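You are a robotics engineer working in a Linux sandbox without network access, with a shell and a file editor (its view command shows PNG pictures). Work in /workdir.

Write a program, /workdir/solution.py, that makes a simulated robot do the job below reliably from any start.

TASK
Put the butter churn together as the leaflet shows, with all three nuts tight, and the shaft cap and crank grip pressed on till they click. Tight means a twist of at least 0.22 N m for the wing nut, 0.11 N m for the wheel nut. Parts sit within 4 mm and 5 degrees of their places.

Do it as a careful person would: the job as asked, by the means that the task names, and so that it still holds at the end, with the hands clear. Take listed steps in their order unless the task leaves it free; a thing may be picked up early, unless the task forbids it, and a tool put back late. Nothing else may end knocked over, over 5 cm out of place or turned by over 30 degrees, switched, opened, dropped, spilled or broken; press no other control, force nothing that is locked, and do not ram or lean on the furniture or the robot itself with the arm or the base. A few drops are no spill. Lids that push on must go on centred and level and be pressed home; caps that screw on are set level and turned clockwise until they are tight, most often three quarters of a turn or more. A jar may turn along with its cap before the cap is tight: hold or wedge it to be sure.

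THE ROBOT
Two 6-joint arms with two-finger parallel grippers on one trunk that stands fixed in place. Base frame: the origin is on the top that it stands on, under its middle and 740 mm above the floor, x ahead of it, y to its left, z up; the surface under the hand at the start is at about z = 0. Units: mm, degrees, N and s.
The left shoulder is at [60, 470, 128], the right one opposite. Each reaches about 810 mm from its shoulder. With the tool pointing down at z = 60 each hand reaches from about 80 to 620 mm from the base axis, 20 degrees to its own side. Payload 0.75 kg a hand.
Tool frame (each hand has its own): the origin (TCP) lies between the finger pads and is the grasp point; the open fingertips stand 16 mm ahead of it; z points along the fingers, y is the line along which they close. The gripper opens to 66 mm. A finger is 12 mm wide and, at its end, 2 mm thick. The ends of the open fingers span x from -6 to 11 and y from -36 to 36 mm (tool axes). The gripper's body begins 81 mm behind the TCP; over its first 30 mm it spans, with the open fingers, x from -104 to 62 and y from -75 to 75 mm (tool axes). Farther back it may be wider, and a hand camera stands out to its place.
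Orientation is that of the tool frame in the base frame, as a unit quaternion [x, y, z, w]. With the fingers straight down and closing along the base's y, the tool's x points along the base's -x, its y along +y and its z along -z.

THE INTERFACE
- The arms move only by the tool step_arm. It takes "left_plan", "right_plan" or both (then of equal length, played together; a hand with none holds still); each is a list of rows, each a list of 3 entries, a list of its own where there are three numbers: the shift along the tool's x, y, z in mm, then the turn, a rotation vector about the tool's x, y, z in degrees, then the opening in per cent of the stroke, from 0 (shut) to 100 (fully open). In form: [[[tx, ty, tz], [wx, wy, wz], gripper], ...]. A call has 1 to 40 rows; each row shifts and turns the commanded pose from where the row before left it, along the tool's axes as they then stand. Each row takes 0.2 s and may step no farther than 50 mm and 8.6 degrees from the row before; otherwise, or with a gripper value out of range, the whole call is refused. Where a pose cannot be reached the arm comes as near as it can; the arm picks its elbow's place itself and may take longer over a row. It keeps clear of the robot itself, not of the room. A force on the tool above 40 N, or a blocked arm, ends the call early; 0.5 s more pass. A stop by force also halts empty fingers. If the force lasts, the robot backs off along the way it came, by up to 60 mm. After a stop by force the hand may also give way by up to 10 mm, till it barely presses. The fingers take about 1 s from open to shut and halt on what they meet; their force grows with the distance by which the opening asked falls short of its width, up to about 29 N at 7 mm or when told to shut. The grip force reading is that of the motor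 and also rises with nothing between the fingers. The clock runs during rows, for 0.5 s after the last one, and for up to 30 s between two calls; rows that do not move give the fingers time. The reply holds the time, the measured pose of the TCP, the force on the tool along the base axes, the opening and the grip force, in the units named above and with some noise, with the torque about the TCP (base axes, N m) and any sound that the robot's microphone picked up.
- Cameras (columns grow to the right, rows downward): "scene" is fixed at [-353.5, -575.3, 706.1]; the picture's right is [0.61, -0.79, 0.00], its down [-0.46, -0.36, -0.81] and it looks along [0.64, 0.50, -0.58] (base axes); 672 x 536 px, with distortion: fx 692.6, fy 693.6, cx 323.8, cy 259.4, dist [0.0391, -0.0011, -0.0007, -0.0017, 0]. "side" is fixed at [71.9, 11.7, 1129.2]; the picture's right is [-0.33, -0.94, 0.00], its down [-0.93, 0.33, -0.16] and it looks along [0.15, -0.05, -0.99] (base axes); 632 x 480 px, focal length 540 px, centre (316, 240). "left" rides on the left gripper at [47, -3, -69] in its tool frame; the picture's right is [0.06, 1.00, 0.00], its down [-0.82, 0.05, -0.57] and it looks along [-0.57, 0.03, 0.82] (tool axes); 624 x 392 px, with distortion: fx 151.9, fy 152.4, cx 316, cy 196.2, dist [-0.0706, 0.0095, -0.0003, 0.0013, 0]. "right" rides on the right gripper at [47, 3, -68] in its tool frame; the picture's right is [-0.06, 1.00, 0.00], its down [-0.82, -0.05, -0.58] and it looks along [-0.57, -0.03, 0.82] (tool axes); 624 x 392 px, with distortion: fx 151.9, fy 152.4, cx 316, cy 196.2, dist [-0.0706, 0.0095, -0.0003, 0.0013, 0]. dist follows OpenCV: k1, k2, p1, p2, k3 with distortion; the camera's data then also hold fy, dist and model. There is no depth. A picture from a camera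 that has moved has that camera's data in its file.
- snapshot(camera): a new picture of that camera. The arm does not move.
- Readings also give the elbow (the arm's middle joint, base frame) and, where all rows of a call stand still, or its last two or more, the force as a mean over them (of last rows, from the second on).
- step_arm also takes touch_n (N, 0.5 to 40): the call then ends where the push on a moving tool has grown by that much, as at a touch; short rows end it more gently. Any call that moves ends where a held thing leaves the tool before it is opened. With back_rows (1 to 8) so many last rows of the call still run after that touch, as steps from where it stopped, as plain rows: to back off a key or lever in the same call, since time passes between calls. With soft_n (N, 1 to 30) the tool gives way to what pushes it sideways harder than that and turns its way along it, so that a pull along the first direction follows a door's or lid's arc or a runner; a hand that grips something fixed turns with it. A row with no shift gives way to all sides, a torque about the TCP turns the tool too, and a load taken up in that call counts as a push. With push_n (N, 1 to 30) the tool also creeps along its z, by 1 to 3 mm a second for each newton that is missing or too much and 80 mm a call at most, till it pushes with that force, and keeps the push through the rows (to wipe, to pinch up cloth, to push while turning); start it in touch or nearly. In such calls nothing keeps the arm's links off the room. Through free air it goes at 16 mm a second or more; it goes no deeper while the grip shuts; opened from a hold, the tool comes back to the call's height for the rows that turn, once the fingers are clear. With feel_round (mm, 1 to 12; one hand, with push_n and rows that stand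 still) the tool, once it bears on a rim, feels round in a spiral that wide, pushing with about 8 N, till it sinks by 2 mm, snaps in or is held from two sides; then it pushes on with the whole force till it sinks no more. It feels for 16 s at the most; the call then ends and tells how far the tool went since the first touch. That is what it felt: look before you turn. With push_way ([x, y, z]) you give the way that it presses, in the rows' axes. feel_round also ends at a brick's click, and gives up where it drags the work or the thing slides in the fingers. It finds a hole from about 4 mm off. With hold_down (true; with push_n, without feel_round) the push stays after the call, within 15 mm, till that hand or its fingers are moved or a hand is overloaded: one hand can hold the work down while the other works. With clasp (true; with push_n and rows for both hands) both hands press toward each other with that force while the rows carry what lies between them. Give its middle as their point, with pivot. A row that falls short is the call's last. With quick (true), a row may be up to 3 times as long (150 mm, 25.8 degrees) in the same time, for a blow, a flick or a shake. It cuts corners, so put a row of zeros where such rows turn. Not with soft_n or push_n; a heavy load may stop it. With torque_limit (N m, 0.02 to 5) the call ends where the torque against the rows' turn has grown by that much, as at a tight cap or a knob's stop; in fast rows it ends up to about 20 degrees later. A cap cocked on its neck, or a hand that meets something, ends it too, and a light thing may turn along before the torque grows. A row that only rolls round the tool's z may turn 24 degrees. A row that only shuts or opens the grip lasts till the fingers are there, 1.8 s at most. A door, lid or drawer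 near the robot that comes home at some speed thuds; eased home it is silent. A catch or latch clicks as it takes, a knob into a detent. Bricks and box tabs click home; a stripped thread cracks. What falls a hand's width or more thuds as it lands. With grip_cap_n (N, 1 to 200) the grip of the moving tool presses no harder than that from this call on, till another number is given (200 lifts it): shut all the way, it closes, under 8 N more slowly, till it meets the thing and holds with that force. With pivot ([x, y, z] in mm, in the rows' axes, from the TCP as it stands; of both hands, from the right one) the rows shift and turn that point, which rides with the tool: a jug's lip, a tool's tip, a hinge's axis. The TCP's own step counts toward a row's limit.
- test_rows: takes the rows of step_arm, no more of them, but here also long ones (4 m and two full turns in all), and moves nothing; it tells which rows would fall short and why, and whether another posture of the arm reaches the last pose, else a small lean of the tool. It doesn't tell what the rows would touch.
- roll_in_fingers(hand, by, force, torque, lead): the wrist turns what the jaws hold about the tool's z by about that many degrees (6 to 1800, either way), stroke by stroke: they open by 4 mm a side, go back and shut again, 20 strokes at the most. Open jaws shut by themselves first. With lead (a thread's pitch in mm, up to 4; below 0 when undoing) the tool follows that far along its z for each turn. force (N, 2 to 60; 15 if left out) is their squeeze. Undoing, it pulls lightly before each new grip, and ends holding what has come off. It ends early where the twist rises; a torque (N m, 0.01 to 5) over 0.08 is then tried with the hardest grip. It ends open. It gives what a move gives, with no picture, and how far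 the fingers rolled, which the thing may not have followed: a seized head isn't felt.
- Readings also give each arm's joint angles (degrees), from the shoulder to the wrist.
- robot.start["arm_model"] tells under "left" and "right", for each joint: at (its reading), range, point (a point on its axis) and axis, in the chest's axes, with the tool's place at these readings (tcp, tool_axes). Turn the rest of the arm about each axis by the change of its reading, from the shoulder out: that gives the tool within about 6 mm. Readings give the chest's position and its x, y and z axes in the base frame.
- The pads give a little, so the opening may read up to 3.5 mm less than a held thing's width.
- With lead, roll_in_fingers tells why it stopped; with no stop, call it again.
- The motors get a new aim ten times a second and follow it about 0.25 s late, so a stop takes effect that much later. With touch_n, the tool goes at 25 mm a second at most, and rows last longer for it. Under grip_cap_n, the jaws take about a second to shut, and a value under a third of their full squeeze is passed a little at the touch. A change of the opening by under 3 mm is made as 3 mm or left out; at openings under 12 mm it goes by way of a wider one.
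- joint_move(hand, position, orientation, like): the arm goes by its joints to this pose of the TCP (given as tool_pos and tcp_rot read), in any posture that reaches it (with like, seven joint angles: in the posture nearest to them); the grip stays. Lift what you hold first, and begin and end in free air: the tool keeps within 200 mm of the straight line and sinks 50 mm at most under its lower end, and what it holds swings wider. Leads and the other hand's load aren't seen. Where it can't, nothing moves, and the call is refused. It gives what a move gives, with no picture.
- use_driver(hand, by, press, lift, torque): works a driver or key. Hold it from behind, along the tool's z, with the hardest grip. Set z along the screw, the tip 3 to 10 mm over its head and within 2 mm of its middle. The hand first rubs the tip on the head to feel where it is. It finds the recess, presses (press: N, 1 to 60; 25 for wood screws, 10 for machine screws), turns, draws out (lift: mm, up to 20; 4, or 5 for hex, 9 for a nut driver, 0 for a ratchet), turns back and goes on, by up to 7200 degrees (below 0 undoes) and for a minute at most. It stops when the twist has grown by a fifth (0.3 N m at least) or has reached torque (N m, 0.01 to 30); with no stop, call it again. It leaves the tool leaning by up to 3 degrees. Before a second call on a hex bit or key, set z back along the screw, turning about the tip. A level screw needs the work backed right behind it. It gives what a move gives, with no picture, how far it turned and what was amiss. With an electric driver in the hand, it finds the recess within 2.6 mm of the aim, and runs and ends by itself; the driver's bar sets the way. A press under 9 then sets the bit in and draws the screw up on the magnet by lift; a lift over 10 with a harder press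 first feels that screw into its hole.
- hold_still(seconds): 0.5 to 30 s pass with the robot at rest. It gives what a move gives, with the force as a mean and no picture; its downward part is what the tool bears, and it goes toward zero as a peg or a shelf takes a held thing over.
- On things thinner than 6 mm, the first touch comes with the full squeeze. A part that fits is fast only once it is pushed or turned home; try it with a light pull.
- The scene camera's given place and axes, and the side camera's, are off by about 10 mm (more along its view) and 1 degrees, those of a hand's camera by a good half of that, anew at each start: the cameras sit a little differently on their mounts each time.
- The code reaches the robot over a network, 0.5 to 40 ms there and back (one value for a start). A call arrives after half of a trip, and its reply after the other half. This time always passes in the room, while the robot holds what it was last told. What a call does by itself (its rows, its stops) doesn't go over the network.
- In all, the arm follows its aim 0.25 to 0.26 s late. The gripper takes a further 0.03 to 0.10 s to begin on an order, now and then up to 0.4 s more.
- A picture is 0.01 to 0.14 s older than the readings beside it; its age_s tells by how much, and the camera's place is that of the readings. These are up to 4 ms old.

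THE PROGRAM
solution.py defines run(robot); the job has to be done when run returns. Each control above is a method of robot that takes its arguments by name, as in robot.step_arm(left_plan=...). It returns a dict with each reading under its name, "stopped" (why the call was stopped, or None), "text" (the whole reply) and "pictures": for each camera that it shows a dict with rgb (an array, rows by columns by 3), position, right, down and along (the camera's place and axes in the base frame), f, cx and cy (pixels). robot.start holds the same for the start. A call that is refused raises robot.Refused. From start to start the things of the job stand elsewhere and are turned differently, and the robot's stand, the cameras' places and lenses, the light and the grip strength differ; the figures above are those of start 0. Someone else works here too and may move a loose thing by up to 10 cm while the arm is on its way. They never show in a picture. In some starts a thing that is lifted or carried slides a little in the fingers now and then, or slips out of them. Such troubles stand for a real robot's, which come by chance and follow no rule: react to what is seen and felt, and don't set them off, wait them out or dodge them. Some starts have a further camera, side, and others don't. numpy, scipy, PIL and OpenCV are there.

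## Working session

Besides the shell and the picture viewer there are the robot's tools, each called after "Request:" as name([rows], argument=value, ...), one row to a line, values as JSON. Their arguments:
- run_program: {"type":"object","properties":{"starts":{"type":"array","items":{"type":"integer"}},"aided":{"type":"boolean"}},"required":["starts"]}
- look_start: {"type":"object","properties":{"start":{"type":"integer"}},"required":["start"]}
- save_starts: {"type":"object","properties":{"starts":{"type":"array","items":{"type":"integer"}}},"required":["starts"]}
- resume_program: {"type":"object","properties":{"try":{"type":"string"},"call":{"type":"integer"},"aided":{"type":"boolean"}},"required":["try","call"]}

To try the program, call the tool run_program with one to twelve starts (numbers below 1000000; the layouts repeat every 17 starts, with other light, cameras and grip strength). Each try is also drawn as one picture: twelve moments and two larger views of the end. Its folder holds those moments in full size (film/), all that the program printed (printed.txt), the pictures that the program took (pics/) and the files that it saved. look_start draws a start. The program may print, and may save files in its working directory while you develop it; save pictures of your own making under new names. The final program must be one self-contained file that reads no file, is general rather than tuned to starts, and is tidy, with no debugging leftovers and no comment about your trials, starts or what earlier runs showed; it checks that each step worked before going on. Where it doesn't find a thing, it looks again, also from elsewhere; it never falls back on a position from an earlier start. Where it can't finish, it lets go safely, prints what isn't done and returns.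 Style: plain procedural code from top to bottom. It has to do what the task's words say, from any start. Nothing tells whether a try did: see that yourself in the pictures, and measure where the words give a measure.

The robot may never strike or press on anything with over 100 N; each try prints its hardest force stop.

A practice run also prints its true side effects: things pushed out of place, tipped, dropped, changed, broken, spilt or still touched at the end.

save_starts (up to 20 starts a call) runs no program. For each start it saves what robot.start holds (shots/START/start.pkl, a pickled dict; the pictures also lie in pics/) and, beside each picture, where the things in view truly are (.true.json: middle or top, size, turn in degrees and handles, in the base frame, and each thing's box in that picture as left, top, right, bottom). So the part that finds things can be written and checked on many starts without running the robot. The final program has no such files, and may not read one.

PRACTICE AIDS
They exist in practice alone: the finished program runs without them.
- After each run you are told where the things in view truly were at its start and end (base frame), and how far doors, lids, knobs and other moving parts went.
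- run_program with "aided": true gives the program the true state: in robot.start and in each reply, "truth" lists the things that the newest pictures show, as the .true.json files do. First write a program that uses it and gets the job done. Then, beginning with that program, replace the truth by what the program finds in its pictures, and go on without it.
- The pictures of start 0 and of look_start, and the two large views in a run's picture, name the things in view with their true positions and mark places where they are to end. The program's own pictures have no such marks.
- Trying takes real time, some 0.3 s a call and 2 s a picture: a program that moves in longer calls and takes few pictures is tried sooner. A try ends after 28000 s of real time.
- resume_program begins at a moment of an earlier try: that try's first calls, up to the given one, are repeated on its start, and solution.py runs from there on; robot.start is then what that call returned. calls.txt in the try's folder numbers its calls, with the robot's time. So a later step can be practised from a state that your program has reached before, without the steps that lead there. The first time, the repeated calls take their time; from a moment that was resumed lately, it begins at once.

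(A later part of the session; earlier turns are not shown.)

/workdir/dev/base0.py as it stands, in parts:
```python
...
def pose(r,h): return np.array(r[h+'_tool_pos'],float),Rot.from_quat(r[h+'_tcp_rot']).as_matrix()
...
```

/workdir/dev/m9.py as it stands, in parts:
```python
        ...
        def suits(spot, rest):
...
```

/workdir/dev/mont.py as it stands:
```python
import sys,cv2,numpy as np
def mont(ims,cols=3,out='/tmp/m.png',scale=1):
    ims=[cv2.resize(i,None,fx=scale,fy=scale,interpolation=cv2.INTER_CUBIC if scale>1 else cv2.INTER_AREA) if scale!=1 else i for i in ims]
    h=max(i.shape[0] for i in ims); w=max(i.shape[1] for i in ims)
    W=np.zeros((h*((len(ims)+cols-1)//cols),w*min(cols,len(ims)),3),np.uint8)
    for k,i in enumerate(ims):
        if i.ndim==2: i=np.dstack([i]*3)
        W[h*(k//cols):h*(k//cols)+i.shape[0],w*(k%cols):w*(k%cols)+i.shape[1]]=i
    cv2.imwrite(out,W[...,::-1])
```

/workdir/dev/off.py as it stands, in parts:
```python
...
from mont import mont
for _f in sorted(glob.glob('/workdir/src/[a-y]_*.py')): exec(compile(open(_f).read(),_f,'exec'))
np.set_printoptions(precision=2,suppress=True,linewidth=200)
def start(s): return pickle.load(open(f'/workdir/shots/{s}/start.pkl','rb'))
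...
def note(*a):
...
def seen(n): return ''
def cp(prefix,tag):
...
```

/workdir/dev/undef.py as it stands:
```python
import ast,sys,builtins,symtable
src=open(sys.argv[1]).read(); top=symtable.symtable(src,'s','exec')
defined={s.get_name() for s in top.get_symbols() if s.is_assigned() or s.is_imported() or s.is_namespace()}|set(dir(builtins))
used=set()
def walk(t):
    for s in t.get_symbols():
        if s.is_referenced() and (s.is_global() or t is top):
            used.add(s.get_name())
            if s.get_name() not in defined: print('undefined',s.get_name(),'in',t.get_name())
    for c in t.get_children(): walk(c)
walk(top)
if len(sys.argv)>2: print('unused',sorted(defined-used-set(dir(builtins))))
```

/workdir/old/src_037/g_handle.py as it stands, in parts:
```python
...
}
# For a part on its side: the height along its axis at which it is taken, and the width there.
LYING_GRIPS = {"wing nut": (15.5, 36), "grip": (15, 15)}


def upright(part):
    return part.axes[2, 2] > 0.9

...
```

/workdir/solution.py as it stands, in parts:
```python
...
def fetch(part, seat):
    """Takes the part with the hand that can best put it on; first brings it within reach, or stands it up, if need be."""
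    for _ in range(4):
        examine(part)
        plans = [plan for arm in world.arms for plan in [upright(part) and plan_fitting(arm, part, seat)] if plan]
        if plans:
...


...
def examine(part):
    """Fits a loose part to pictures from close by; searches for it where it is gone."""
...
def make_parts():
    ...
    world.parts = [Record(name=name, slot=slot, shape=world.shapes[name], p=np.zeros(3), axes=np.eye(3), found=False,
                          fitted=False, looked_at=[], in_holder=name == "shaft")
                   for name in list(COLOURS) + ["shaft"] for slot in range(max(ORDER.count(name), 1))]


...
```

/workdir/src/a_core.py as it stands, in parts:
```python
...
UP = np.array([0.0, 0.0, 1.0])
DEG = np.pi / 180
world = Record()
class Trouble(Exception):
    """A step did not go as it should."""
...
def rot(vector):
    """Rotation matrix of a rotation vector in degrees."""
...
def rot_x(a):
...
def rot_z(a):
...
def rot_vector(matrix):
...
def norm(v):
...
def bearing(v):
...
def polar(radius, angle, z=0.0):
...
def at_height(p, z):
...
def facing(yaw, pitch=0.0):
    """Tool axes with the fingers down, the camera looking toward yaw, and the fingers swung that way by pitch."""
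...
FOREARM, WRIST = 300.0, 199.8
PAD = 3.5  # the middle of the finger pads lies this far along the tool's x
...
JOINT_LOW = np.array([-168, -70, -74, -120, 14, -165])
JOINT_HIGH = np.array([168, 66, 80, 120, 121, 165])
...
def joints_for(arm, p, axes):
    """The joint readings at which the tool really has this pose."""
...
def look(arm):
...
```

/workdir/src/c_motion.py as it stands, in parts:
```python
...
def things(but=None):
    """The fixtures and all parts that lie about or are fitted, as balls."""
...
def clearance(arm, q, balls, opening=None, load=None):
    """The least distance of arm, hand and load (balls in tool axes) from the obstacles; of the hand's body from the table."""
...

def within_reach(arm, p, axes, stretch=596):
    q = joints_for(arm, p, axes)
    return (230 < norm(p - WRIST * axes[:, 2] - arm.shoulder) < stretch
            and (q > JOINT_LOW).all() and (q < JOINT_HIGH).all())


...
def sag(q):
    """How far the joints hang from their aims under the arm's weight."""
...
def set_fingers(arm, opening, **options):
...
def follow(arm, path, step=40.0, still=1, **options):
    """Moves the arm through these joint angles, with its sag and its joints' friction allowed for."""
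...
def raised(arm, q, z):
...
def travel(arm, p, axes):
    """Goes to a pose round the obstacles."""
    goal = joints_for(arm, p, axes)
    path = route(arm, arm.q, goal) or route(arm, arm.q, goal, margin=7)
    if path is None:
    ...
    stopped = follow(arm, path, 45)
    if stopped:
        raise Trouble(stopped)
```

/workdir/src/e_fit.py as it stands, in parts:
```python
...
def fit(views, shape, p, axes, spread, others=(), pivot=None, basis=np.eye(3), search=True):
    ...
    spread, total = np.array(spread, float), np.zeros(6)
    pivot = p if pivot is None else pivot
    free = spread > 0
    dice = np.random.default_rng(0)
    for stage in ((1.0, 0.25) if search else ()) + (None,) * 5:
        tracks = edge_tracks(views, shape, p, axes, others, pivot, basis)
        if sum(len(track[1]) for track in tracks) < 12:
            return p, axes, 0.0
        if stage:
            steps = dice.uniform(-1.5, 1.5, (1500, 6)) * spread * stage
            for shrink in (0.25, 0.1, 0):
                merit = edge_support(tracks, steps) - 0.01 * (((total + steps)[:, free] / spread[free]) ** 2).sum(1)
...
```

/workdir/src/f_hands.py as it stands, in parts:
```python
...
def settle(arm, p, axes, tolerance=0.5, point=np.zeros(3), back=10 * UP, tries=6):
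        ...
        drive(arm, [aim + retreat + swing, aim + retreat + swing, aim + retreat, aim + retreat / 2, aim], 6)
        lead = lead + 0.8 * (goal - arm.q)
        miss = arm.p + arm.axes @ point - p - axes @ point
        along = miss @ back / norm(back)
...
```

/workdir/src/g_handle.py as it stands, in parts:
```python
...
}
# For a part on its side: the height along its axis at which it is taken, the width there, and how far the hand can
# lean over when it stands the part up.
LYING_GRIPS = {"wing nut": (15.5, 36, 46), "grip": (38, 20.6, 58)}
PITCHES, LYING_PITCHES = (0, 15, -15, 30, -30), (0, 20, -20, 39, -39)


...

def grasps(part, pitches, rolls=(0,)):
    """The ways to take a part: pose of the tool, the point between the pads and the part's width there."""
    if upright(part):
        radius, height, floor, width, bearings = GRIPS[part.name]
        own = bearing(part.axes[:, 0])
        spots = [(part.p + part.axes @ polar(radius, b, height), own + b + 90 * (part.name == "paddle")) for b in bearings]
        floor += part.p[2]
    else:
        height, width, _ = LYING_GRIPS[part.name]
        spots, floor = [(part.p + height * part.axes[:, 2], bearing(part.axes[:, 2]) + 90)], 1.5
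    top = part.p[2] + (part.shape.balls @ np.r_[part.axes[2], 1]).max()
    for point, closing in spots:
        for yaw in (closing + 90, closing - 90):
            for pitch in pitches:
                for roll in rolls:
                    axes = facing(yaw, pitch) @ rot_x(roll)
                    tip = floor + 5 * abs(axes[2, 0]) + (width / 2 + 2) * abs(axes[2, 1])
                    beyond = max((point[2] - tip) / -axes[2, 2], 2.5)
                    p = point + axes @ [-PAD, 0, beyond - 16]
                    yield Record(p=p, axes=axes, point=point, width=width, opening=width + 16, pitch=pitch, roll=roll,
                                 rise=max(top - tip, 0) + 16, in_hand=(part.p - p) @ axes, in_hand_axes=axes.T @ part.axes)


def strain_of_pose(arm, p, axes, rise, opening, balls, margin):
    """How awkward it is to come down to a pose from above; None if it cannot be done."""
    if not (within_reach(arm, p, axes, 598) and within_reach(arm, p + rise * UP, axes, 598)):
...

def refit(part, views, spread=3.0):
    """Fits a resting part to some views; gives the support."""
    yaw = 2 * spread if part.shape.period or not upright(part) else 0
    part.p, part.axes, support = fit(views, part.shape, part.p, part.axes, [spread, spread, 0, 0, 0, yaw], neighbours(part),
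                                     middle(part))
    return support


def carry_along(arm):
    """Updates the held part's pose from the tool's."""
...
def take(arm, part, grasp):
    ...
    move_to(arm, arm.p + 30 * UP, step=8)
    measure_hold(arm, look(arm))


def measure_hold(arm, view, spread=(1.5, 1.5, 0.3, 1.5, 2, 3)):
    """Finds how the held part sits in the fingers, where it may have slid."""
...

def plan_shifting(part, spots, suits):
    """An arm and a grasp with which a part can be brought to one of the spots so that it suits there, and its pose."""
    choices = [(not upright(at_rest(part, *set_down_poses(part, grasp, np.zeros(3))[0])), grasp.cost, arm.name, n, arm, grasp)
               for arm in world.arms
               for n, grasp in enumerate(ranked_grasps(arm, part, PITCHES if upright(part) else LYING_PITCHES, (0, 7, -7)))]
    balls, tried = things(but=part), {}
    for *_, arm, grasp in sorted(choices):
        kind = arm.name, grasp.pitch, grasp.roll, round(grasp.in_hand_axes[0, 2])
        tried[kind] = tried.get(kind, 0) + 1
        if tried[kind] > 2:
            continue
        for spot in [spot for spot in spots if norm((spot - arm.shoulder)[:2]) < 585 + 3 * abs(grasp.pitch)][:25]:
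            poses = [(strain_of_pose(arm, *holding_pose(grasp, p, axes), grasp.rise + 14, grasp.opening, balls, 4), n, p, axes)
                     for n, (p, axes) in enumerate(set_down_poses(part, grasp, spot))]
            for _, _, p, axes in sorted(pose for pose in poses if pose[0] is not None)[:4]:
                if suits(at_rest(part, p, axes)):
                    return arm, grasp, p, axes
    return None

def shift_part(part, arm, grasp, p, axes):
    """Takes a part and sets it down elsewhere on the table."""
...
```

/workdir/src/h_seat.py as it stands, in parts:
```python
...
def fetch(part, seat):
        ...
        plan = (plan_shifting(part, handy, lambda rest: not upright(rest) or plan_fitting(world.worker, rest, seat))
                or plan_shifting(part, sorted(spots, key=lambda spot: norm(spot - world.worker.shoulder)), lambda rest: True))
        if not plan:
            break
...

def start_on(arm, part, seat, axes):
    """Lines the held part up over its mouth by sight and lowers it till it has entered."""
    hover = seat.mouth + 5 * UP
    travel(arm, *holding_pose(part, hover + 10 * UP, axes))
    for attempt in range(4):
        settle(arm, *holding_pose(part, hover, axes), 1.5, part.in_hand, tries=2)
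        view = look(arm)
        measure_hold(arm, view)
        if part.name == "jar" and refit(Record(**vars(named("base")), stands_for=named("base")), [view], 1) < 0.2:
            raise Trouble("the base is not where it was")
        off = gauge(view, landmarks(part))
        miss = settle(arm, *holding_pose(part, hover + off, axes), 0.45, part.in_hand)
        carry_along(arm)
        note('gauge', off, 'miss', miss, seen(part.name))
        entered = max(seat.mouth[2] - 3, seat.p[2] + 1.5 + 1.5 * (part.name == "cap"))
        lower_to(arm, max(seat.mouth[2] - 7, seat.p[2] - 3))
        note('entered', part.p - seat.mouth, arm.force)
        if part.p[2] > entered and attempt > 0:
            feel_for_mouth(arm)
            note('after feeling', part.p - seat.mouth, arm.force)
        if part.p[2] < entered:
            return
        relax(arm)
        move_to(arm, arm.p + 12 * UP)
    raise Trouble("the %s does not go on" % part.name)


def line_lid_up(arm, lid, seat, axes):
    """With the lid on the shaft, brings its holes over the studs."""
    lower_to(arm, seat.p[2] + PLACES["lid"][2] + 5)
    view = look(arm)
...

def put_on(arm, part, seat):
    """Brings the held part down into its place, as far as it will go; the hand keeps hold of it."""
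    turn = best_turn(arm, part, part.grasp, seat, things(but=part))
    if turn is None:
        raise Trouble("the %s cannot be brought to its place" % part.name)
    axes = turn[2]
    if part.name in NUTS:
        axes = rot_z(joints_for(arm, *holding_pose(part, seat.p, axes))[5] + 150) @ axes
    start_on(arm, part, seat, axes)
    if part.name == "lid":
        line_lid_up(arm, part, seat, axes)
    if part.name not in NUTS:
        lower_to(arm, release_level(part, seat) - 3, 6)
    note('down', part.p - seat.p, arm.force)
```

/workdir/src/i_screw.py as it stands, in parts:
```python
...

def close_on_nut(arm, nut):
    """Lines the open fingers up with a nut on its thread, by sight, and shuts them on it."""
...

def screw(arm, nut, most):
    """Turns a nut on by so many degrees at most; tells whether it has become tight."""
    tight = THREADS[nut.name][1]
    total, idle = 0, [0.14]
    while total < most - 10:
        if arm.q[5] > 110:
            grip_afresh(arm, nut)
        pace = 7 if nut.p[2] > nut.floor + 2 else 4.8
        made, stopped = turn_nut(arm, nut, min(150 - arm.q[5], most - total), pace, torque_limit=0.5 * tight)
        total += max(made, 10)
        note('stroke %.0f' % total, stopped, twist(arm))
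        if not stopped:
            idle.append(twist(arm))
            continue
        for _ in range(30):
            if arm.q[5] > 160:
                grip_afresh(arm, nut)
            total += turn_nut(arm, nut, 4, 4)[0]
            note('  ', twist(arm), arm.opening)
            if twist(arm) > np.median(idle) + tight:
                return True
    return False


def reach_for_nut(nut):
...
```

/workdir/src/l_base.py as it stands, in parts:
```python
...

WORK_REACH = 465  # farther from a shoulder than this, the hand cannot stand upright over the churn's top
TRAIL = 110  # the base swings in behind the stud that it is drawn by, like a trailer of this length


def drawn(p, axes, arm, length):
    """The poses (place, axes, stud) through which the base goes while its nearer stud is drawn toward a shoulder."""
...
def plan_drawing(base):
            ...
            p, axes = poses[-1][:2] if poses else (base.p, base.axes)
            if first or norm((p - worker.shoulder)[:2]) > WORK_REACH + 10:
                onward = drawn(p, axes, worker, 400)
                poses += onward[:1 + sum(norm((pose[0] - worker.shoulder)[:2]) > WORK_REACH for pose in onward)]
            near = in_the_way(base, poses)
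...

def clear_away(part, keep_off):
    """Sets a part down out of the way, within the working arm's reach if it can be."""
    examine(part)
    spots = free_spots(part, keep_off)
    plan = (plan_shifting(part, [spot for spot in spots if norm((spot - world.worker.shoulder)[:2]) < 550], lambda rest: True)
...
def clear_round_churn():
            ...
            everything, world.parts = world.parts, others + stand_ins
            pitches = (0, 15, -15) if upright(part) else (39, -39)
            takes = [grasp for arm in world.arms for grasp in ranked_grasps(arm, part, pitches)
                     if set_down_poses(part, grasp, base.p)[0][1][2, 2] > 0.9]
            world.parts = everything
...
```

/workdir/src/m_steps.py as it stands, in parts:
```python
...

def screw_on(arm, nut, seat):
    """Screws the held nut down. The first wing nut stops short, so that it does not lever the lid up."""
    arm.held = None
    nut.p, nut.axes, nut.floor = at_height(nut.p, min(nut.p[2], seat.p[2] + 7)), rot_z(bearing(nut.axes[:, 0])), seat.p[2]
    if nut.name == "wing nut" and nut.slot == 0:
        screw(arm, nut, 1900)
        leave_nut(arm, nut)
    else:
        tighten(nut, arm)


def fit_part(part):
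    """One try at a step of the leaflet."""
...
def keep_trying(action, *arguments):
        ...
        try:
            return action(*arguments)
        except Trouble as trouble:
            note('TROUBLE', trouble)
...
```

```bash
cd /workdir; cat > dev/t40.py <<'E'
exec(open('/workdir/dev/off.py').read())
cp('038_start20','s8')
nut=named('wing nut'); print(nut.p,nut.axes[:,2], world.worker.name, named('base').p, bearing(named('base').axes[:,0]),bearing(named('lid').axes[:,0]))
nut.p=np.array([285.69,-365.66,7.8]); nut.axes=rot_z(101.42)@rot_x(90)
for arm in world.arms:
    print(arm.name,[(g.pitch,g.roll,round(g.cost,1),upright(at_rest(nut,*set_down_poses(nut,g,np.zeros(3))[0]))) for g in ranked_grasps(arm,nut,LYING_PITCHES,(0,7,-7))])
seat=seat_of(nut); print(seat.p,[norm((seat.p-a.shoulder)[:2]) for a in world.arms])
nut2=named('wing nut',1); print(seat_of(nut2).p,[norm((seat_of(nut2).p-a.shoulder)[:2]) for a in world.arms])
nut.p=np.array([160,-93,0.]); nut.axes=rot_z(82)
for arm in world.arms:
    gs=ranked_grasps(arm,nut,(0,)); print(arm.name,len(gs))
    for g in gs:
        print(g.rise,best_turn(arm,nut,g,seat,things(but=nut)))
        for axes in seat.turns[::3]:
            p,A=holding_pose(g,seat.p,axes); print('   ',within_reach(arm,p,A,598),within_reach(arm,p+45*UP,A,598),norm(p+45*UP-WRIST*A[:,2]-arm.shoulder),clearance(arm,joints_for(arm,p,A),things(but=nut),g.opening))
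        break
E
python3 dev/t40.py
```

```text
[ 285.93 -366.43    7.8 ] [0.97 0.23 0.  ] left [296.46  64.62   0.  ] 140.22785595644305 -40.13959693438177
left []
right [(0, 0, np.float64(15.8), np.False_), (0, -7, np.float64(23.0), np.False_)]
[351.08  17.77 139.  ] [np.float64(537.860838200993), np.float64(568.0730819813456)]
[240.99 110.6  139.  ] [np.float64(402.44427590271005), np.float64(608.1894111331334)]
left 1
31.730262991562043 None
    True False 603.2759678579727 4.500000000000114
    True False 605.6214107237188 4.698630306142956
    True False 607.5736433656496 4.500000000000398
    True False 607.9965550196122 4.510328499874755
    True False 606.6451921391745 4.499999999999972
    True False 604.3037228195457 4.698630306142866
    True False 602.3408922096689 4.500000000000028
    True False 601.9140068355556 4.5103284998748
right 1
31.730262991562043 None
    False False 633.5859328828928 3.4072822055569283
    False False 635.018501490531 0.9521333007698707
    False False 634.6710136987899 0.3225946208169148
    False False 632.7447980398973 2.8661416707736347
    False False 630.3607210133603 3.5315486345743707
    False False 628.9175428530274 3.3748377007716366
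    False False 629.2682077732192 2.399007110408597
    False False 631.2050328514646 2.6850740625885763
```

```bash
cd /workdir; cp -r src old/src_038; python3 - <<'E'
import re
def sub(f,a,b,n=1):
    s=open(f).read(); assert s.count(a)>=1,(f,a); open(f,'w').write(s.replace(a,b) if n==0 else s.replace(a,b,n))
# fit: wide turns from several starts
sub('src/e_fit.py','''    pivot = p if pivot is None else pivot
    free = spread > 0
''','''    pivot = p if pivot is None else pivot
    widest = 3 + spread[3:].argmax()
    if spread[widest] > 10:
        angles = np.linspace(-1, 1, 2 * int(spread[widest] / 14 + 0.5) + 1)
        turns = [rot(a * spread[widest] * basis[:, widest - 3]) for a in angles]
        spread[widest] = 6
        fits = [fit(views, shape, pivot + turn @ (p - pivot), turn @ axes, spread, others, pivot, basis) for turn in turns]
        return fits[int(np.argmax([support for _, _, support in fits] - 0.02 * angles ** 2))]
    free = spread > 0
''')
sub('src/c_motion.py','''def within_reach(arm, p, axes, stretch=596):
    q = joints_for(arm, p, axes)
    return (230 < norm(p - WRIST * axes[:, 2] - arm.shoulder) < stretch
            and (q > JOINT_LOW).all() and (q < JOINT_HIGH).all())''','''def within_reach(arm, p, axes, stretch=596, spare=0):
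    q = joints_for(arm, p, axes)
    return (230 - 10 * spare < norm(p - WRIST * axes[:, 2] - arm.shoulder) < stretch
            and (q > JOINT_LOW - spare).all() and (q < JOINT_HIGH + spare).all())''')
sub('src/f_hands.py','''    goal = joints_for(arm, p, axes)
    retreat =''','''    if not within_reach(arm, p, axes, 604, 3):
        raise Trouble("the %s arm does not reach there" % arm.name)
    goal = joints_for(arm, p, axes)
    retreat =''')
sub('src/f_hands.py','''        lead = lead + 0.8 * (goal - arm.q)
''','''        lead = np.clip(lead + 0.8 * (goal - arm.q) + sag(goal), -2, 2) - sag(goal)
''')
E
grep -n "settled" src/*.py | head; python3 - <<'E'
import pickle,glob,numpy as np
np.set_printoptions(precision=2,suppress=True)
exec(open('/workdir/dev/off.py').read())
for r in ('038_start18','038_start20','038_start36'):
    for k in range(2,11):
        try: cp(r,'s%d'%k)
        except IndexError: continue
        print(r,k,[a.settled[1]+sag(a.settled[0]) for a in world.arms if a.settled[0].any()])
s=start(0)['arm_model']['left']; print(s['range'])
E
```

```text
src/a_core.py:135:                                 settled=(np.zeros(6), np.zeros(6))))
src/f_hands.py:22:    if norm(goal - arm.settled[0]) > 25:
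src/f_hands.py:23:        arm.settled = goal, -sag(goal) - SLACK * np.sign(retreat + swing)
src/f_hands.py:24:    lead = arm.settled[1]
src/f_hands.py:33:    arm.settled = goal, lead
038_start18 2 [array([ 0.07,  0.36,  0.31, -0.27, -0.02,  0.16]), array([-0.24,  0.28,  0.56,  0.06, -0.24, -0.17])]
038_start18 3 [array([-0.2 , -0.02, -0.11, -0.36,  0.36, -0.48]), array([-0.24,  0.28,  0.56,  0.06, -0.24, -0.17])]
038_start18 4 [array([-0.17,  0.16, -0.11, -0.32,  0.14, -0.23]), array([-0.24,  0.28,  0.56,  0.06, -0.24, -0.17])]
038_start18 5 [array([-0.07, -0.31,  0.  , -0.2 ,  0.12, -0.13]), array([-0.24,  0.28,  0.56,  0.06, -0.24, -0.17])]
038_start18 6 [array([-0.03, -0.43, -0.55, -0.26,  0.51, -0.28]), array([-0.24,  0.28,  0.56,  0.06, -0.24, -0.17])]
038_start18 7 [array([-0.2 ,  0.31, -0.21, -0.26,  0.38, -0.33]), array([-0.24,  0.28,  0.56,  0.06, -0.24, -0.17])]
038_start18 8 [array([-0.14, -0.59, -0.17, -0.05, -0.09,  0.06]), array([-0.24,  0.28,  0.56,  0.06, -0.24, -0.17])]
038_start18 9 [array([-0.21,  0.36, -1.34,  0.05,  1.  , -0.32]), array([-0.2 , -0.61,  1.04, -0.14, -0.43, -0.03])]
038_start18 10 [array([ 0.98, -0.22,  1.23, -0.24, -1.02,  0.52]), array([-0.23,  0.28,  0.78, -0.2 , -0.17, -0.08])]
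038_start20 2 [array([-0.16,  0.49,  0.22, -0.21, -0.03, -0.02])]
038_start20 3 [array([-0.11, -0.08, -0.19, -0.02,  0.15,  0.17])]
038_start20 4 [array([-0.08,  0.22,  0.07, -0.48,  0.16, -0.04])]
038_start20 5 [array([-0.04, -0.32,  0.14, -0.32,  0.1 ,  0.06])]
038_start20 6 [array([-0.14, -0.1 , -0.23, -0.24,  0.29, -0.03])]
038_start20 7 [array([-0.01,  0.05,  0.58,  0.03, -0.05, -0.05])]
038_start20 8 [array([-0.01,  0.05,  0.58,  0.03, -0.05, -0.05]), array([-0.41, -1.29,  0.11,  0.23, -0.25, -0.18])]
038_start36 2 [array([-0.11,  0.79,  0.27,  0.12, -0.48, -0.02])]
038_start36 3 [array([-0.21, -0.36,  0.35,  0.22, -0.47, -0.13])]
038_start36 4 [array([-0.17,  0.22,  0.46,  0.01, -0.35,  0.08])]
038_start36 5 [array([-0.16, -0.3 ,  0.13, -0.03,  0.1 ,  0.03]), array([-0.17,  0.22,  0.46,  0.01, -0.35,  0.08])]
038_start36 6 [array([-0.27, -0.33,  0.04, -0.01,  0.18, -0.07]), array([-0.17,  0.22,  0.46,  0.01, -0.35,  0.08])]
[[-175.0, 175.0], [-104.0, 70.0], [0.0, 0.0], [2.0, 178.0], [-175.0, 175.0], [-105.0, 126.0], [-175.0, 175.0]]
```

```bash
cd /workdir; cat > dev/ed.py <<'E'
def sub(f,a,b):
    f='/workdir/src/'+f+'.py'; s=open(f).read(); assert s.count(a)==1,(f,s.count(a),a); open(f,'w').write(s.replace(a,b))
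def setdef(f,name,text):
    "replace a top-level def"
    import re
    f='/workdir/src/'+f+'.py'; s=open(f).read()
    m=re.search(r'^def %s\(.*?(?=^\S|\Z)'%name,s,re.S|re.M) ; assert m,(f,name)
    m2=re.compile(r'^def %s\(.*?\n(?=\n\n\S|\n*\Z)'%name,re.S|re.M).search(s); assert m2
    open(f,'w').write(s[:m2.start()]+(text.strip('\n')+'\n' if text else '')+(s[m2.end():] if text else s[m2.end():].lstrip('\n')))
E
python3 - <<'E'
exec(open('/workdir/dev/ed.py').read())
sub('c_motion','''    if stopped:
        raise Trouble(stopped)''','''    note('travelled', arm.name, arm.q - goal)
    if stopped:
        raise Trouble(stopped)''')
sub('g_handle','''# For a part on its side: the height along its axis at which it is taken, the width there, and how far the hand can
# lean over when it stands the part up.
LYING_GRIPS = {"wing nut": (15.5, 36, 46), "grip": (38, 20.6, 58)}
PITCHES, LYING_PITCHES = (0, 15, -15, 30, -30), (0, 20, -20, 39, -39)
''','''# For a part on its side: the height along its axis at which it is taken, and the width there.
LYING_GRIPS = {"wing nut": (15.5, 36), "grip": (38, 20.6)}
# How far the hand can lean over when it stands a part up, and from what tilt the part then rights itself.
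LEANS = {"wing nut": (46, 25), "grip": (58, 3)}
PITCHES, LYING_PITCHES, ROLLS = (0, 15, -15, 30, -30), (0, 20, -20, 30, -30, 39, -39), (0, 7, -7)
''')
setdef('g_handle','grasps','''
def grasps(part, pitches, rolls=(0,)):
    """The ways to take a part: pose of the tool, the point between the pads and the part's width there."""
    if upright(part):
        radius, height, floor, width, bearings = GRIPS[part.name]
        own = bearing(part.axes[:, 0])
        spots = [(part.p + part.axes @ polar(radius, b, height), own + b + 90 * (part.name == "paddle")) for b in bearings]
        floor += part.p[2]
    else:
        height, width = LYING_GRIPS[part.name]
        spots, floor = [(part.p + height * part.axes[:, 2], bearing(part.axes[:, 2]) + 90)], 1.5
    top = part.p[2] + (part.shape.balls @ np.r_[part.axes[2], 1]).max()
    wings = part.axes[:, 0] * (part.name == "wing nut")
    for point, closing in spots:
        for yaw in (closing + 90, closing - 90):
            slope = 0.8 * np.arcsin(wings[2]) / DEG * np.sign(wings @ polar(1, yaw + 90))
            for pitch in pitches:
                for roll in rolls:
                    axes = rot_z(yaw) @ rot_x(slope + roll) @ facing(0, pitch)
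                    tip = floor + 5 * abs(axes[2, 0]) + (width / 2 + 2) * abs(axes[2, 1])
                    beyond = max((point[2] - tip) / -axes[2, 2], 2.5)
                    p = point + axes @ [-PAD, 0, beyond - 16]
                    yield Record(p=p, axes=axes, point=point, width=width, opening=width + 16, pitch=pitch, roll=roll,
                                 rise=max(top - tip, 0) + 16, in_hand=(part.p - p) @ axes, in_hand_axes=axes.T @ part.axes)
''')
setdef('g_handle','refit','''
def refit(part, views, spread=3.0):
    """Fits a resting part to some views; gives the support. A lying wing nut may have rolled onto a wing."""
    yaw = 2 * spread if part.shape.period or not upright(part) else 0
    roll = 8 * (part.name == "wing nut" and not upright(part))
    part.p, part.axes, support = fit(views, part.shape, part.p, part.axes, [spread, spread, 0, roll, 0, yaw], neighbours(part),
                                     middle(part), rot_z(bearing(part.axes[:, 2])))
    return support
''')
sub('g_handle','''    measure_hold(arm, look(arm))


def measure_hold''','''    part.support = measure_hold(arm, look(arm))


def measure_hold''')
setdef('g_handle','measure_hold','''
def measure_hold(arm, view):
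    """Finds how the held part sits in the fingers, where it may have slid; gives the support."""
    part = arm.held
    p, axes = view.p + view.axes @ part.in_hand, view.axes @ part.in_hand_axes
    pinch, turns = view.p + view.axes @ part.pinch, part.shape.period > 0 or part.name in ("jar", "seal")
    best = fit([view], part.shape, p, axes, [1.5, 1.5, 0.3, 1.5, 2, 3 * turns], (), pinch, view.axes)
    note('hold', part.name, (best[0] - p) @ view.axes, rot_vector(axes.T @ best[1]) @ part.in_hand_axes.T, best[2])
    if best[2] < 0.85 * part.support:
        slid = fit([view], part.shape, p, axes, [3, 1.5, 3, 3, 22, 6 * turns], (), pinch, view.axes)
        note('  slid?', (slid[0] - p) @ view.axes, rot_vector(axes.T @ slid[1]) @ part.in_hand_axes.T, slid[2], seen(part.name))
        best = slid if slid[2] > best[2] + 0.08 else best
    part.in_hand, part.in_hand_axes = (best[0] - view.p) @ view.axes, view.axes.T @ best[1]
    carry_along(arm)
    return best[2]


def has_slid(part):
    """Tells whether a held part has tilted in the fingers; its grasp is then taken to be as it is now."""
    slid = part.in_hand_axes[:, 2] @ part.grasp.in_hand_axes[:, 2] < np.cos(5 * DEG)
    if slid:
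        part.grasp = Record(**{**vars(part.grasp), "in_hand": part.in_hand, "in_hand_axes": part.in_hand_axes})
    return slid
''')
setdef('g_handle','set_down_poses','''
def tilt_left(part, grasp):
    """How far from upright a part still is when the hand leans over as far as it can; 90 if it would not stand then."""
    most, steady = LEANS.get(part.name, (46, 15))
    tilt = max(np.arccos(np.clip(-grasp.in_hand_axes[2, 2], -1, 1)) / DEG - most, 0)
    return tilt if tilt < steady else 90


def set_down_poses(part, grasp, spot):
    """Poses of a held part on the table at a spot: upright if it can be, or else as it lay."""
    tilt, way = tilt_left(part, grasp), np.cross(UP, grasp.in_hand_axes[2])
    if tilt < 90:
        spot, axes = spot + 7.6 * np.sin(tilt * DEG) * UP, rot(way / max(norm(way), 1e-9) * tilt)
    else:
        spot, axes = spot + (grasp.p + grasp.axes @ grasp.in_hand)[2] * UP, grasp.axes @ grasp.in_hand_axes
    return [(spot, rot_z(yaw) @ axes) for yaw in range(0, 360, 20)]


def handy_poses(arm, part, grasp, spot, balls):
    """The four handiest poses in which an arm can set a part down at a spot."""
    poses = [(strain_of_pose(arm, *holding_pose(grasp, p, axes), grasp.rise + 14, grasp.opening, balls, 4), n, p, axes)
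             for n, (p, axes) in enumerate(set_down_poses(part, grasp, spot))]
    return [pose[2:] for pose in sorted(pose for pose in poses if pose[0] is not None)[:4]]
''')
setdef('g_handle','plan_shifting','''
def plan_shifting(part, spots, suits):
    """An arm and a grasp with which a part can be brought to one of the spots so that it suits there, and its pose."""
    choices = [(tilt_left(part, grasp) // 8, grasp.cost, arm.name, n, arm, grasp) for arm in world.arms
               for n, grasp in enumerate(ranked_grasps(arm, part, PITCHES if upright(part) else LYING_PITCHES, ROLLS))]
    balls, tried = things(but=part), {}
    for *_, arm, grasp in sorted(choices):
        kind = arm.name, grasp.pitch, grasp.roll, round(grasp.in_hand_axes[0, 2])
        tried[kind] = tried.get(kind, 0) + 1
        if tried[kind] > 2:
            continue
        for spot in [spot for spot in spots if norm((spot - arm.shoulder)[:2]) < 585 + 3 * abs(grasp.pitch)][:25]:
            for p, axes in handy_poses(arm, part, grasp, spot, balls):
                if suits(at_rest(part, p, axes)):
                    return arm, grasp, p, axes
    return None
''')
setdef('g_handle','shift_part','''
def set_down(arm, p, axes):
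    """Sets the held part down on the table at a pose, and looks where it has come to rest."""
    part = arm.held
    tool = holding_pose(part.grasp, p, axes)[1]
    travel(arm, p - tool @ part.in_hand + 30 * UP, tool)
    measure_hold(arm, look(arm))
    if has_slid(part):
        raise Trouble("the %s has slid in the fingers" % part.name)
    tool_p = p - tool @ part.in_hand
    settle(arm, tool_p + 14 * UP, tool, 2, tries=1)
    shift(arm, (tool_p[2] - arm.p[2] - 2) * UP)
    note('set down', arm.p - tool_p, arm.force)
    let_go(arm)
    rest = at_rest(part, p, axes)
    part.p, part.axes = at_height(part.p, rest.p[2]), rest.axes
    support = refit(part, [look(arm)], 4)
    note('rests', part.p, '%.2f' % support, seen(part.name))


def shift_part(part, arm, grasp, p, axes):
    """Takes a part and sets it down elsewhere on the table."""
    note('shift', part.name, arm.name, grasp.pitch, grasp.roll, part.p, '->', p, axes[:, 2])
    take(arm, part, grasp)
    set_down(arm, p, axes)


def put_back(arm):
    """Sets the held part down on a free spot near by."""
    part, base = arm.held, named("base")
    carry_along(arm)
    if norm((part.p - base.p)[:2]) < 90:
        follow(arm, raised(arm, arm.q, arm.p[2] + max(190 - part.p[2], 15)) or [arm.q], 8)
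    measure_hold(arm, look(arm))
    has_slid(part)
    balls = things()
    for spot in free_spots(part, [np.array([np.r_[base.p, 110]])]):
        for p, axes in handy_poses(arm, part, part.grasp, spot, balls):
            if route(arm, arm.q, joints_for(arm, *holding_pose(part.grasp, p + 30 * UP, axes)), 7):
                note('put back', part.name, p)
                return set_down(arm, p, axes)
    raise Trouble("there is no room to set the %s down" % part.name)
''')
sub('h_seat','''                or plan_shifting(part, sorted(spots, key=lambda spot: norm(spot - world.worker.shoulder)), lambda rest: True))''',
'''                or plan_shifting(part, sorted(spots, key=lambda spot: norm(spot - world.worker.shoulder)),
                                 lambda rest: not upright(part) or norm(rest.p - part.p) > 30))''')
setdef('h_seat','start_on','''
def start_on(arm, part, seat, axes):
    """Lines the held part up over its mouth by sight and lowers it till it has entered; gives up if it has slid."""
    hover = seat.mouth + 5 * UP
    travel(arm, *holding_pose(part, hover + 15 * UP, axes))
    for attempt in range(4):
        settle(arm, *holding_pose(part, hover + 4 * UP, axes), 1.5, part.in_hand, tries=2)
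        view = look(arm)
        measure_hold(arm, view)
        if has_slid(part):
            move_to(arm, arm.p + 15 * UP)
            return False
        if part.name == "jar" and refit(Record(**vars(named("base")), stands_for=named("base")), [view], 1) < 0.2:
            raise Trouble("the base is not where it was")
        off = gauge(view, landmarks(part))
        miss = settle(arm, *holding_pose(part, hover + off, axes), 0.45, part.in_hand)
        carry_along(arm)
        note('gauge', off, 'miss', miss, seen(part.name))
        entered = max(seat.mouth[2] - 3, seat.p[2] + 1.5 + 1.5 * (part.name == "cap"))
        lower_to(arm, max(seat.mouth[2] - 7, seat.p[2] - 3))
        note('entered', part.p - seat.mouth, arm.force)
        if part.p[2] > entered and attempt > 0:
            feel_for_mouth(arm)
            note('after feeling', part.p - seat.mouth, arm.force)
        if part.p[2] < entered:
            return True
        relax(arm)
        move_to(arm, arm.p + 12 * UP)
    raise Trouble("the %s does not go on" % part.name)
''')
setdef('h_seat','put_on','''
def put_on(arm, part, seat):
    """Brings the held part down into its place, as far as it will go; the hand keeps hold of it."""
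    while True:
        turn = best_turn(arm, part, part.grasp, seat, things(but=part))
        if turn is None:
            raise Trouble("the %s cannot be brought to its place" % part.name)
        axes = turn[2]
        if part.name in NUTS:
            axes = rot_z(joints_for(arm, *holding_pose(part, seat.p, axes))[5] + 150) @ axes
        if start_on(arm, part, seat, axes):
            break
        if part.name in NUTS or part.in_hand_axes[:, 2] @ part.first_hold[:, 2] < np.cos(20 * DEG):
            raise Trouble("the %s has slid in the fingers" % part.name)
    if part.name == "lid":
        line_lid_up(arm, part, seat, axes)
    if part.name not in NUTS:
        lower_to(arm, release_level(part, seat) - 3, 6)
    note('down', part.p - seat.p, arm.force)
''')
sub('h_seat','''    while True:
        turn = best_turn''','''    for slides in range(3):
        turn = best_turn''')
sub('h_seat','''        if part.name in NUTS or part.in_hand_axes[:, 2] @ part.first_hold[:, 2] < np.cos(20 * DEG):''','''        if part.name in NUTS or slides == 2:''')
setdef('i_screw','close_on_nut','''
def holds_nut(arm, nut):
    return nut.grasp.width - 6 < arm.opening < nut.grasp.width + 3


def close_on_nut(arm, nut):
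    """Lines the open fingers up with a nut on its thread, by sight, and shuts them on it."""
    for _ in range(3):
        nut.p, nut.axes, support = fit([look(arm)], nut.shape, nut.p, nut.axes, [2, 2, 0.2, 0, 0, nut.shape.period / 3])
        nut.p = sunk(nut, 0)
        p, axes = holding_pose(nut.grasp, nut.p, nut.axes)
        for share in (1, 0.7, 0.7, 0.5):
            turn = rot_vector(axes @ arm.axes.T)
            if norm(p - arm.p) < 1.7 and norm(turn) < 4:
                break
            shift(arm, share * (p - arm.p), turn, still=1)
        set_fingers(arm, 0)
        note('afresh', arm.opening, '%.1f' % arm.q[5], (nut.p - arm.p) @ arm.axes, '%.2f' % support, nut.p, seen(nut.name))
        if holds_nut(arm, nut):
            return
        set_fingers(arm, 2 * nut.shape.radius + 7)
    leave_nut(arm, nut)
    raise Trouble("the %s is not on its thread" % nut.name)
''')
setdef('i_screw','screw','''
def screw(arm, nut, most):
    """Turns a nut on by so many degrees at most, in small steps once it drags; tells whether it has become tight."""
    tight = THREADS[nut.name][1]
    total, idle, dragging = 0, [0.14], 0
    while total < most - 10:
        if arm.q[5] > (160 if dragging else 110) or not holds_nut(arm, nut):
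            grip_afresh(arm, nut)
        if dragging:
            total, dragging = total + max(turn_nut(arm, nut, 4, 4)[0], 1), dragging - 1
            note('  ', twist(arm), arm.opening)
            if twist(arm) > np.median(idle) + tight and holds_nut(arm, nut):
                return True
            continue
        pace = 7 if nut.p[2] > nut.floor + 2 else 4.8
        made, stopped = turn_nut(arm, nut, min(150 - arm.q[5], most - total), pace, torque_limit=0.5 * tight)
        total += max(made, 10)
        note('stroke %.0f' % total, bool(stopped), twist(arm))
        if stopped or twist(arm) > np.median(idle) + 0.1:
            dragging = 30
        else:
            idle.append(twist(arm))
    return False
''')
sub('l_base','''WORK_REACH = 465  # farther from a shoulder than this, the hand cannot stand upright over the churn's top
''','''WORK_REACH = 465, 500, 515  # how far from a shoulder the hand can stand upright over the shaft, the axle and a stud
''')
sub('l_base','''def drawn(p''','''def overreach(p, axes, arm):
    """By how much a base with this pose stands too far from an arm."""
    axle = p + AXLE * np.sign(axes[0, 1]) * axes[:, 1]
    stud = p + STUD * np.sign(axes[:, 0] @ (p - arm.shoulder)) * axes[:, 0]
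    return (norm((np.array([p, axle, stud]) - arm.shoulder)[:, :2]) - WORK_REACH).max()


def drawn(p''')
sub('l_base','''norm((p - worker.shoulder)[:2]) > WORK_REACH + 10:''','''overreach(p, axes, worker) > 10:''')
sub('l_base','''sum(norm((pose[0] - worker.shoulder)[:2]) > WORK_REACH for pose in onward)]''','''sum(overreach(*pose[:2], worker) > 0 for pose in onward)]''')
sub('l_base','''            pitches = (0, 15, -15) if upright(part) else (39, -39)
            takes = [grasp for arm in world.arms for grasp in ranked_grasps(arm, part, pitches)
                     if set_down_poses(part, grasp, base.p)[0][1][2, 2] > 0.9]''','''            pitches = (0, 15, -15) if upright(part) else LYING_PITCHES
            takes = [grasp for arm in world.arms for grasp in ranked_grasps(arm, part, pitches) if tilt_left(part, grasp) < 90]''')
sub('m_steps','''        try:
            return action(*arguments)''','''        try:
            for arm in world.arms:
                if arm.held:
                    put_back(arm)
            return action(*arguments)''')
setdef('m_steps','fit_part','''
def is_started(part, seat):
    """Whether a part is on its stud, axle or shaft, or in its hole, already."""
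    return part.found and upright(part) and norm((part.p - seat.p)[:2]) < 4 and seat.p[2] - 3 < part.p[2] < seat.mouth[2] + 1


def fit_part(part):
    """One try at a step of the leaflet; a part that was left half way on is first given another push or turn."""
    if not world.churn_seen:
        look_at_churn(part)
    world.churn_seen = False
    seat, arm = seat_of(part), None
    part.tries = part.tries + 1 if is_started(part, seat) else 0
    if part.tries % 3 == 0 and not (part.tries and part.name in NUTS):
        arm, part.clicks = fetch(part, seat), world.clicks
        put_on(arm, part, seat)
        if part.name not in NUTS:
            let_go(arm)
    if part.name in NUTS:
        screw_on(arm, part, seat)
    elif part.name in ("cork", "cap", "grip"):
        part.p, part.axes = at_height(part.p, max(part.p[2], seat.p[2])), np.eye(3)
        if part.name == "cork" or world.clicks == part.clicks:
            press(part, 24 if arm else 36)
    elif part.name == "wheel" and not arm:
        rock_wheel(part)
    if not is_seated(part):
        raise Trouble("the %s does not sit in its place" % part.name)
    if part.name in ("cap", "grip") and world.clicks == part.clicks:
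        raise Trouble("the %s has not clicked" % part.name)
    part.fitted = world.churn_seen = True
''')
setdef('m_steps','screw_on','''
def screw_on(arm, nut, seat):
    """Screws a nut down that is held on its thread. The first wing nut stops short, so that it does not lever the lid up."""
    nut.p, nut.axes, nut.floor = at_height(nut.p, min(nut.p[2], seat.p[2] + 7)), rot_z(bearing(nut.axes[:, 0])), seat.p[2]
    arm = arm or reach_for_nut(nut)
    arm.held = None
    if nut.name == "wing nut" and nut.slot == 0:
        screw(arm, nut, 360 * max(nut.p[2] - nut.floor - 0.4, 0.5) / THREADS[nut.name][0])
        leave_nut(arm, nut)
    else:
        tighten(nut, arm)
''')
E
sed -n '/^def is_seated/,/^def tighten/p' src/m_steps.py >/dev/null; python3 dev/t40.py | head -3
```

```text
[ 285.93 -366.43    7.8 ] [0.97 0.23 0.  ] left [296.46  64.62   0.  ] 140.22785595644305 -40.13959693438177
left []
right [(0, 0, np.float64(15.8), np.False_), (0, 7, np.float64(23.0), np.False_)]
```

```bash
cd /workdir; cat > dev/t41.py <<'E'
exec(open('/workdir/dev/off.py').read())
cp('038_start20','s8')
nut=named('wing nut'); arm=world.arms[1]
balls=things(but=nut)
for g in grasps(nut,LYING_PITCHES):
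    q=joints_for(arm,g.p,g.axes); q2=joints_for(arm,g.p+(g.rise+10)*UP,g.axes)
    print(g.pitch,round(bearing(-g.axes[:,0])),tilt_left(nut,g),q,q2[4].round(),norm(g.p-WRIST*g.axes[:,2]-arm.shoulder).round(),clearance(arm,q,balls,g.opening).round(1))
print([(p.name,p.p) for p in world.parts if norm(p.p-nut.p)<160])
E
python3 dev/t41.py
```

```text
0 -167 90 [  24.05   -2.25   47.39    0.05   45.41 -167.46] 55.0 275.0 4.7
20 -167 23.999999999999986 [  21.61   10.21   32.94    3.39   67.22 -171.77] 75.0 341.0 -0.1
-20 -167 90 [  28.27  -12.07   61.84  -14.49   22.12 -150.59] 33.0 205.0 11.8
30 -167 13.999999999999993 [  20.79   16.99   25.97    4.24   77.38 -172.77] 84.0 371.0 -4.5
-30 -167 90 [  31.46  -14.38   68.89  -53.53   12.08 -109.42] 22.0 170.0 14.8
39 -167 5.000000000000007 [  20.22   23.21   19.94    4.84   86.17 -173.34] 92.0 396.0 -4.8
-39 -167 90 [  35.19  -13.43   74.85 -119.14   16.61  -40.83] 16.0 139.0 2.6
0 13 90 [23.76 -1.13 46.01  0.05 45.69 12.25] 55.0 282.0 4.7
20 13 90 [ 27.76 -11.4   60.47 -13.65  22.71  28.09] 33.0 212.0 11.8
-20 13 24.0 [21.43 11.49 31.61  3.33 67.27  8.1 ] 75.0 347.0 -0.1
30 13 90 [ 30.79 -14.18  67.58 -48.72  12.47  65.1 ] 23.0 176.0 14.8
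-30 13 13.999999999999993 [20.66 18.3  24.69  4.17 77.36  7.13] 84.0 376.0 -4.5
39 13 90 [  34.33  -13.98   73.64 -115.     15.42  134.1 ] 16.0 146.0 17.0
-39 13 4.999999999999986 [20.11 24.52 18.72  4.78 86.09  6.57] 92.0 400.0 -7.7
[('cork', array([ 316.31, -309.42,    0.  ])), ('wing nut', array([ 285.93, -366.43,    7.8 ]))]
```

```bash
cd /workdir; python3 - <<'E'
exec(open('/workdir/dev/ed.py').read())
s=open('src/l_base.py').read()
import re
m=re.search(r'def clear_away.*?return bool\(plan\)\n',s,re.S); ca=m.group(0)
setdef('l_base','clear_away','')
open('src/g_handle.py','a').write('') 
s=open('src/g_handle.py').read().rstrip('\n')+'\n\n\n'+ca+'''

def can_be_taken(part):
    """Whether a hand can take a part so that it can then stand upright."""
    pitches = (0, 15, -15) if upright(part) else LYING_PITCHES
    return any(tilt_left(part, grasp) < 90 for arm in world.arms for grasp in ranked_grasps(arm, part, pitches, ROLLS))


def make_room(part):
    """Clears away a loose part that keeps the hands from this one; tells whether there was one."""
    loose = sorted((other for other in neighbours(part) if other.name in GRIPS and not other.fitted and not other.in_holder),
                   key=lambda other: norm(other.p - part.p))
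    for group in [[other] for other in loose] + [loose]:
        everything, world.parts = world.parts, [other for other in world.parts if not any(other is one for one in group)]
        freed = can_be_taken(part)
        world.parts = everything
        if freed and any(clear_away(other, [np.array([np.r_[part.p, 90], np.r_[named("base").p, 140]])]) for other in group):
            return True
    return False

'''
open('src/g_handle.py','w').write(s)
sub('h_seat','''    for _ in range(4):
        examine(part)
''','''    for _ in range(5):
        examine(part)
        if part.p[2] < 9 and not part.in_holder and not can_be_taken(part) and make_room(part):
            continue
''')
sub('l_base','''            pitches = (0, 15, -15) if upright(part) else LYING_PITCHES
            takes = [grasp for arm in world.arms for grasp in ranked_grasps(arm, part, pitches) if tilt_left(part, grasp) < 90]
            world.parts = everything
            if not takes:''','''            cramped = not can_be_taken(part)
            world.parts = everything
            if cramped:''')
sub('g_handle','''    examine(part)
    spots = free_spots(part, keep_off)''','''    examine(part)
    spots = free_spots(part, keep_off)''')
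sub('m_steps','''fitted=False, looked_at=[], in_holder=name == "shaft")''','''fitted=False, looked_at=[], tries=0, clicks=0, in_holder=name == "shaft")''')
E
cat >> dev/log.py <<'E'
_restore=restore
def restore(robot):
    _restore(robot)
    for p in world.parts:
        for k,v in dict(tries=0,clicks=0).items(): vars(p).setdefault(k,v)
E
./build.sh dev/m30.py 038_start18 s10; python3 dev/undef.py solution.py; sed -n '/^def clear_round_churn/,$p' src/l_base.py
```

```text
def clear_round_churn():
    """Moves away the parts that no hand could get at once the churn stands."""
    base = named("base")
    stand_ins = [Record(**{**vars(named(name)), "p": base.p + z * UP, "axes": rot_z(lid_yaw()), "found": True})
                 for name, z in (("jar", 10), ("lid", 125))]
    stand_ins.append(Record(**{**vars(named("wheel")), "p": stand_ins[1].p + stand_ins[1].axes @ [0, AXLE, 26]}))
    for part in sorted(world.parts, key=lambda part: -norm(part.p - base.p)):
        if part.name in GRIPS and part.name not in ("jar", "shaft") and norm(part.p - base.p) < 220:
            others = [other for other in world.parts if other.name in ("base", "holder") or other is part]
            everything, world.parts = world.parts, others + stand_ins
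            cramped = not can_be_taken(part)
            world.parts = everything
            if cramped:
                note('cramped', part.name)
                clear_away(part, [np.array([np.r_[base.p, 140]])])resume 038_start18 call 701
```

Request:
resume_program(try="038_start18", call=701, aided=true)

```text
start 18: the program ran to its end; ended at 2372 s after 440 calls; force stops 0; side effects: none; picture: runs/039_start18/film.png
truly, at the start (base frame, mm): churn base middle [322.0, 83.0, 74.0], turned -91.0 degrees; churn jar middle [165.0, 25.0, 56.0], turned 11.0 degrees; churn shaft middle [400.0, 230.0, 83.0], turned -90.0 degrees; churn paddle middle [415.0, 350.0, 15.0], turned -83.0 degrees; churn paddle middle [120.0, 182.0, 15.0], turned 112.0 degrees; seal ring middle [329.0, 479.0, 7.0], turned -18.0 degrees; churn lid middle [215.0, -184.0, 28.0], turned -121.0 degrees; small pinion middle [454.0, 59.0, 8.0], turned 6.0 degrees; spacer bush middle [322.0, -406.0, 6.0], turned -164.0 degrees; crank wheel middle [392.0, -261.0, 14.0], turned -150.0 degrees; cork stopper middle [319.0, 228.0, 13.0], turned 67.0 degrees; wing nut middle [408.0, -129.0, 8.0], turned 61.0 degrees; wing nut middle [503.0, -363.0, 8.0], turned -71.0 degrees; shaft cap middle [437.0, 121.0, 8.0], turned 0.0 degrees; wheel nut middle [490.0, -255.0, 11.0], turned 15.0 degrees; crank grip middle [419.0, -55.0, 10.0], turned 168.0 degrees
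truly, at the end (base frame, mm): churn base middle [324.0, 86.0, 74.0], turned -90.0 degrees; churn jar middle [324.0, 85.0, 66.0], turned 9.0 degrees; churn shaft middle [324.0, 85.0, 96.0], turned -105.0 degrees; churn paddle middle [324.0, 85.0, 62.0], turned -15.0 degrees; churn paddle middle [324.0, 85.0, 92.0], turned 165.0 degrees; seal ring middle [325.0, 86.0, 118.0], turned -77.0 degrees; churn lid middle [328.0, 86.0, 152.0], turned -91.0 degrees; small pinion middle [324.0, 85.0, 159.0], turned 67.0 degrees; spacer bush middle [375.0, 85.0, 145.0], turned 100.0 degrees; crank wheel middle [375.0, 85.0, 164.0], turned 98.0 degrees; cork stopper middle [291.0, 86.0, 140.0], turned 23.0 degrees; wing nut middle [324.0, 14.0, 149.0], turned -81.0 degrees; wing nut middle [324.0, 158.0, 149.0], turned -156.0 degrees; shaft cap middle [324.0, 85.0, 175.0], turned 33.0 degrees; wheel nut middle [375.0, 85.0, 183.0], turned -102.0 degrees; crank grip middle [371.0, 113.0, 188.0], turned 130.0 degrees
DONE clock 2372 cpu 26 real 1222
```

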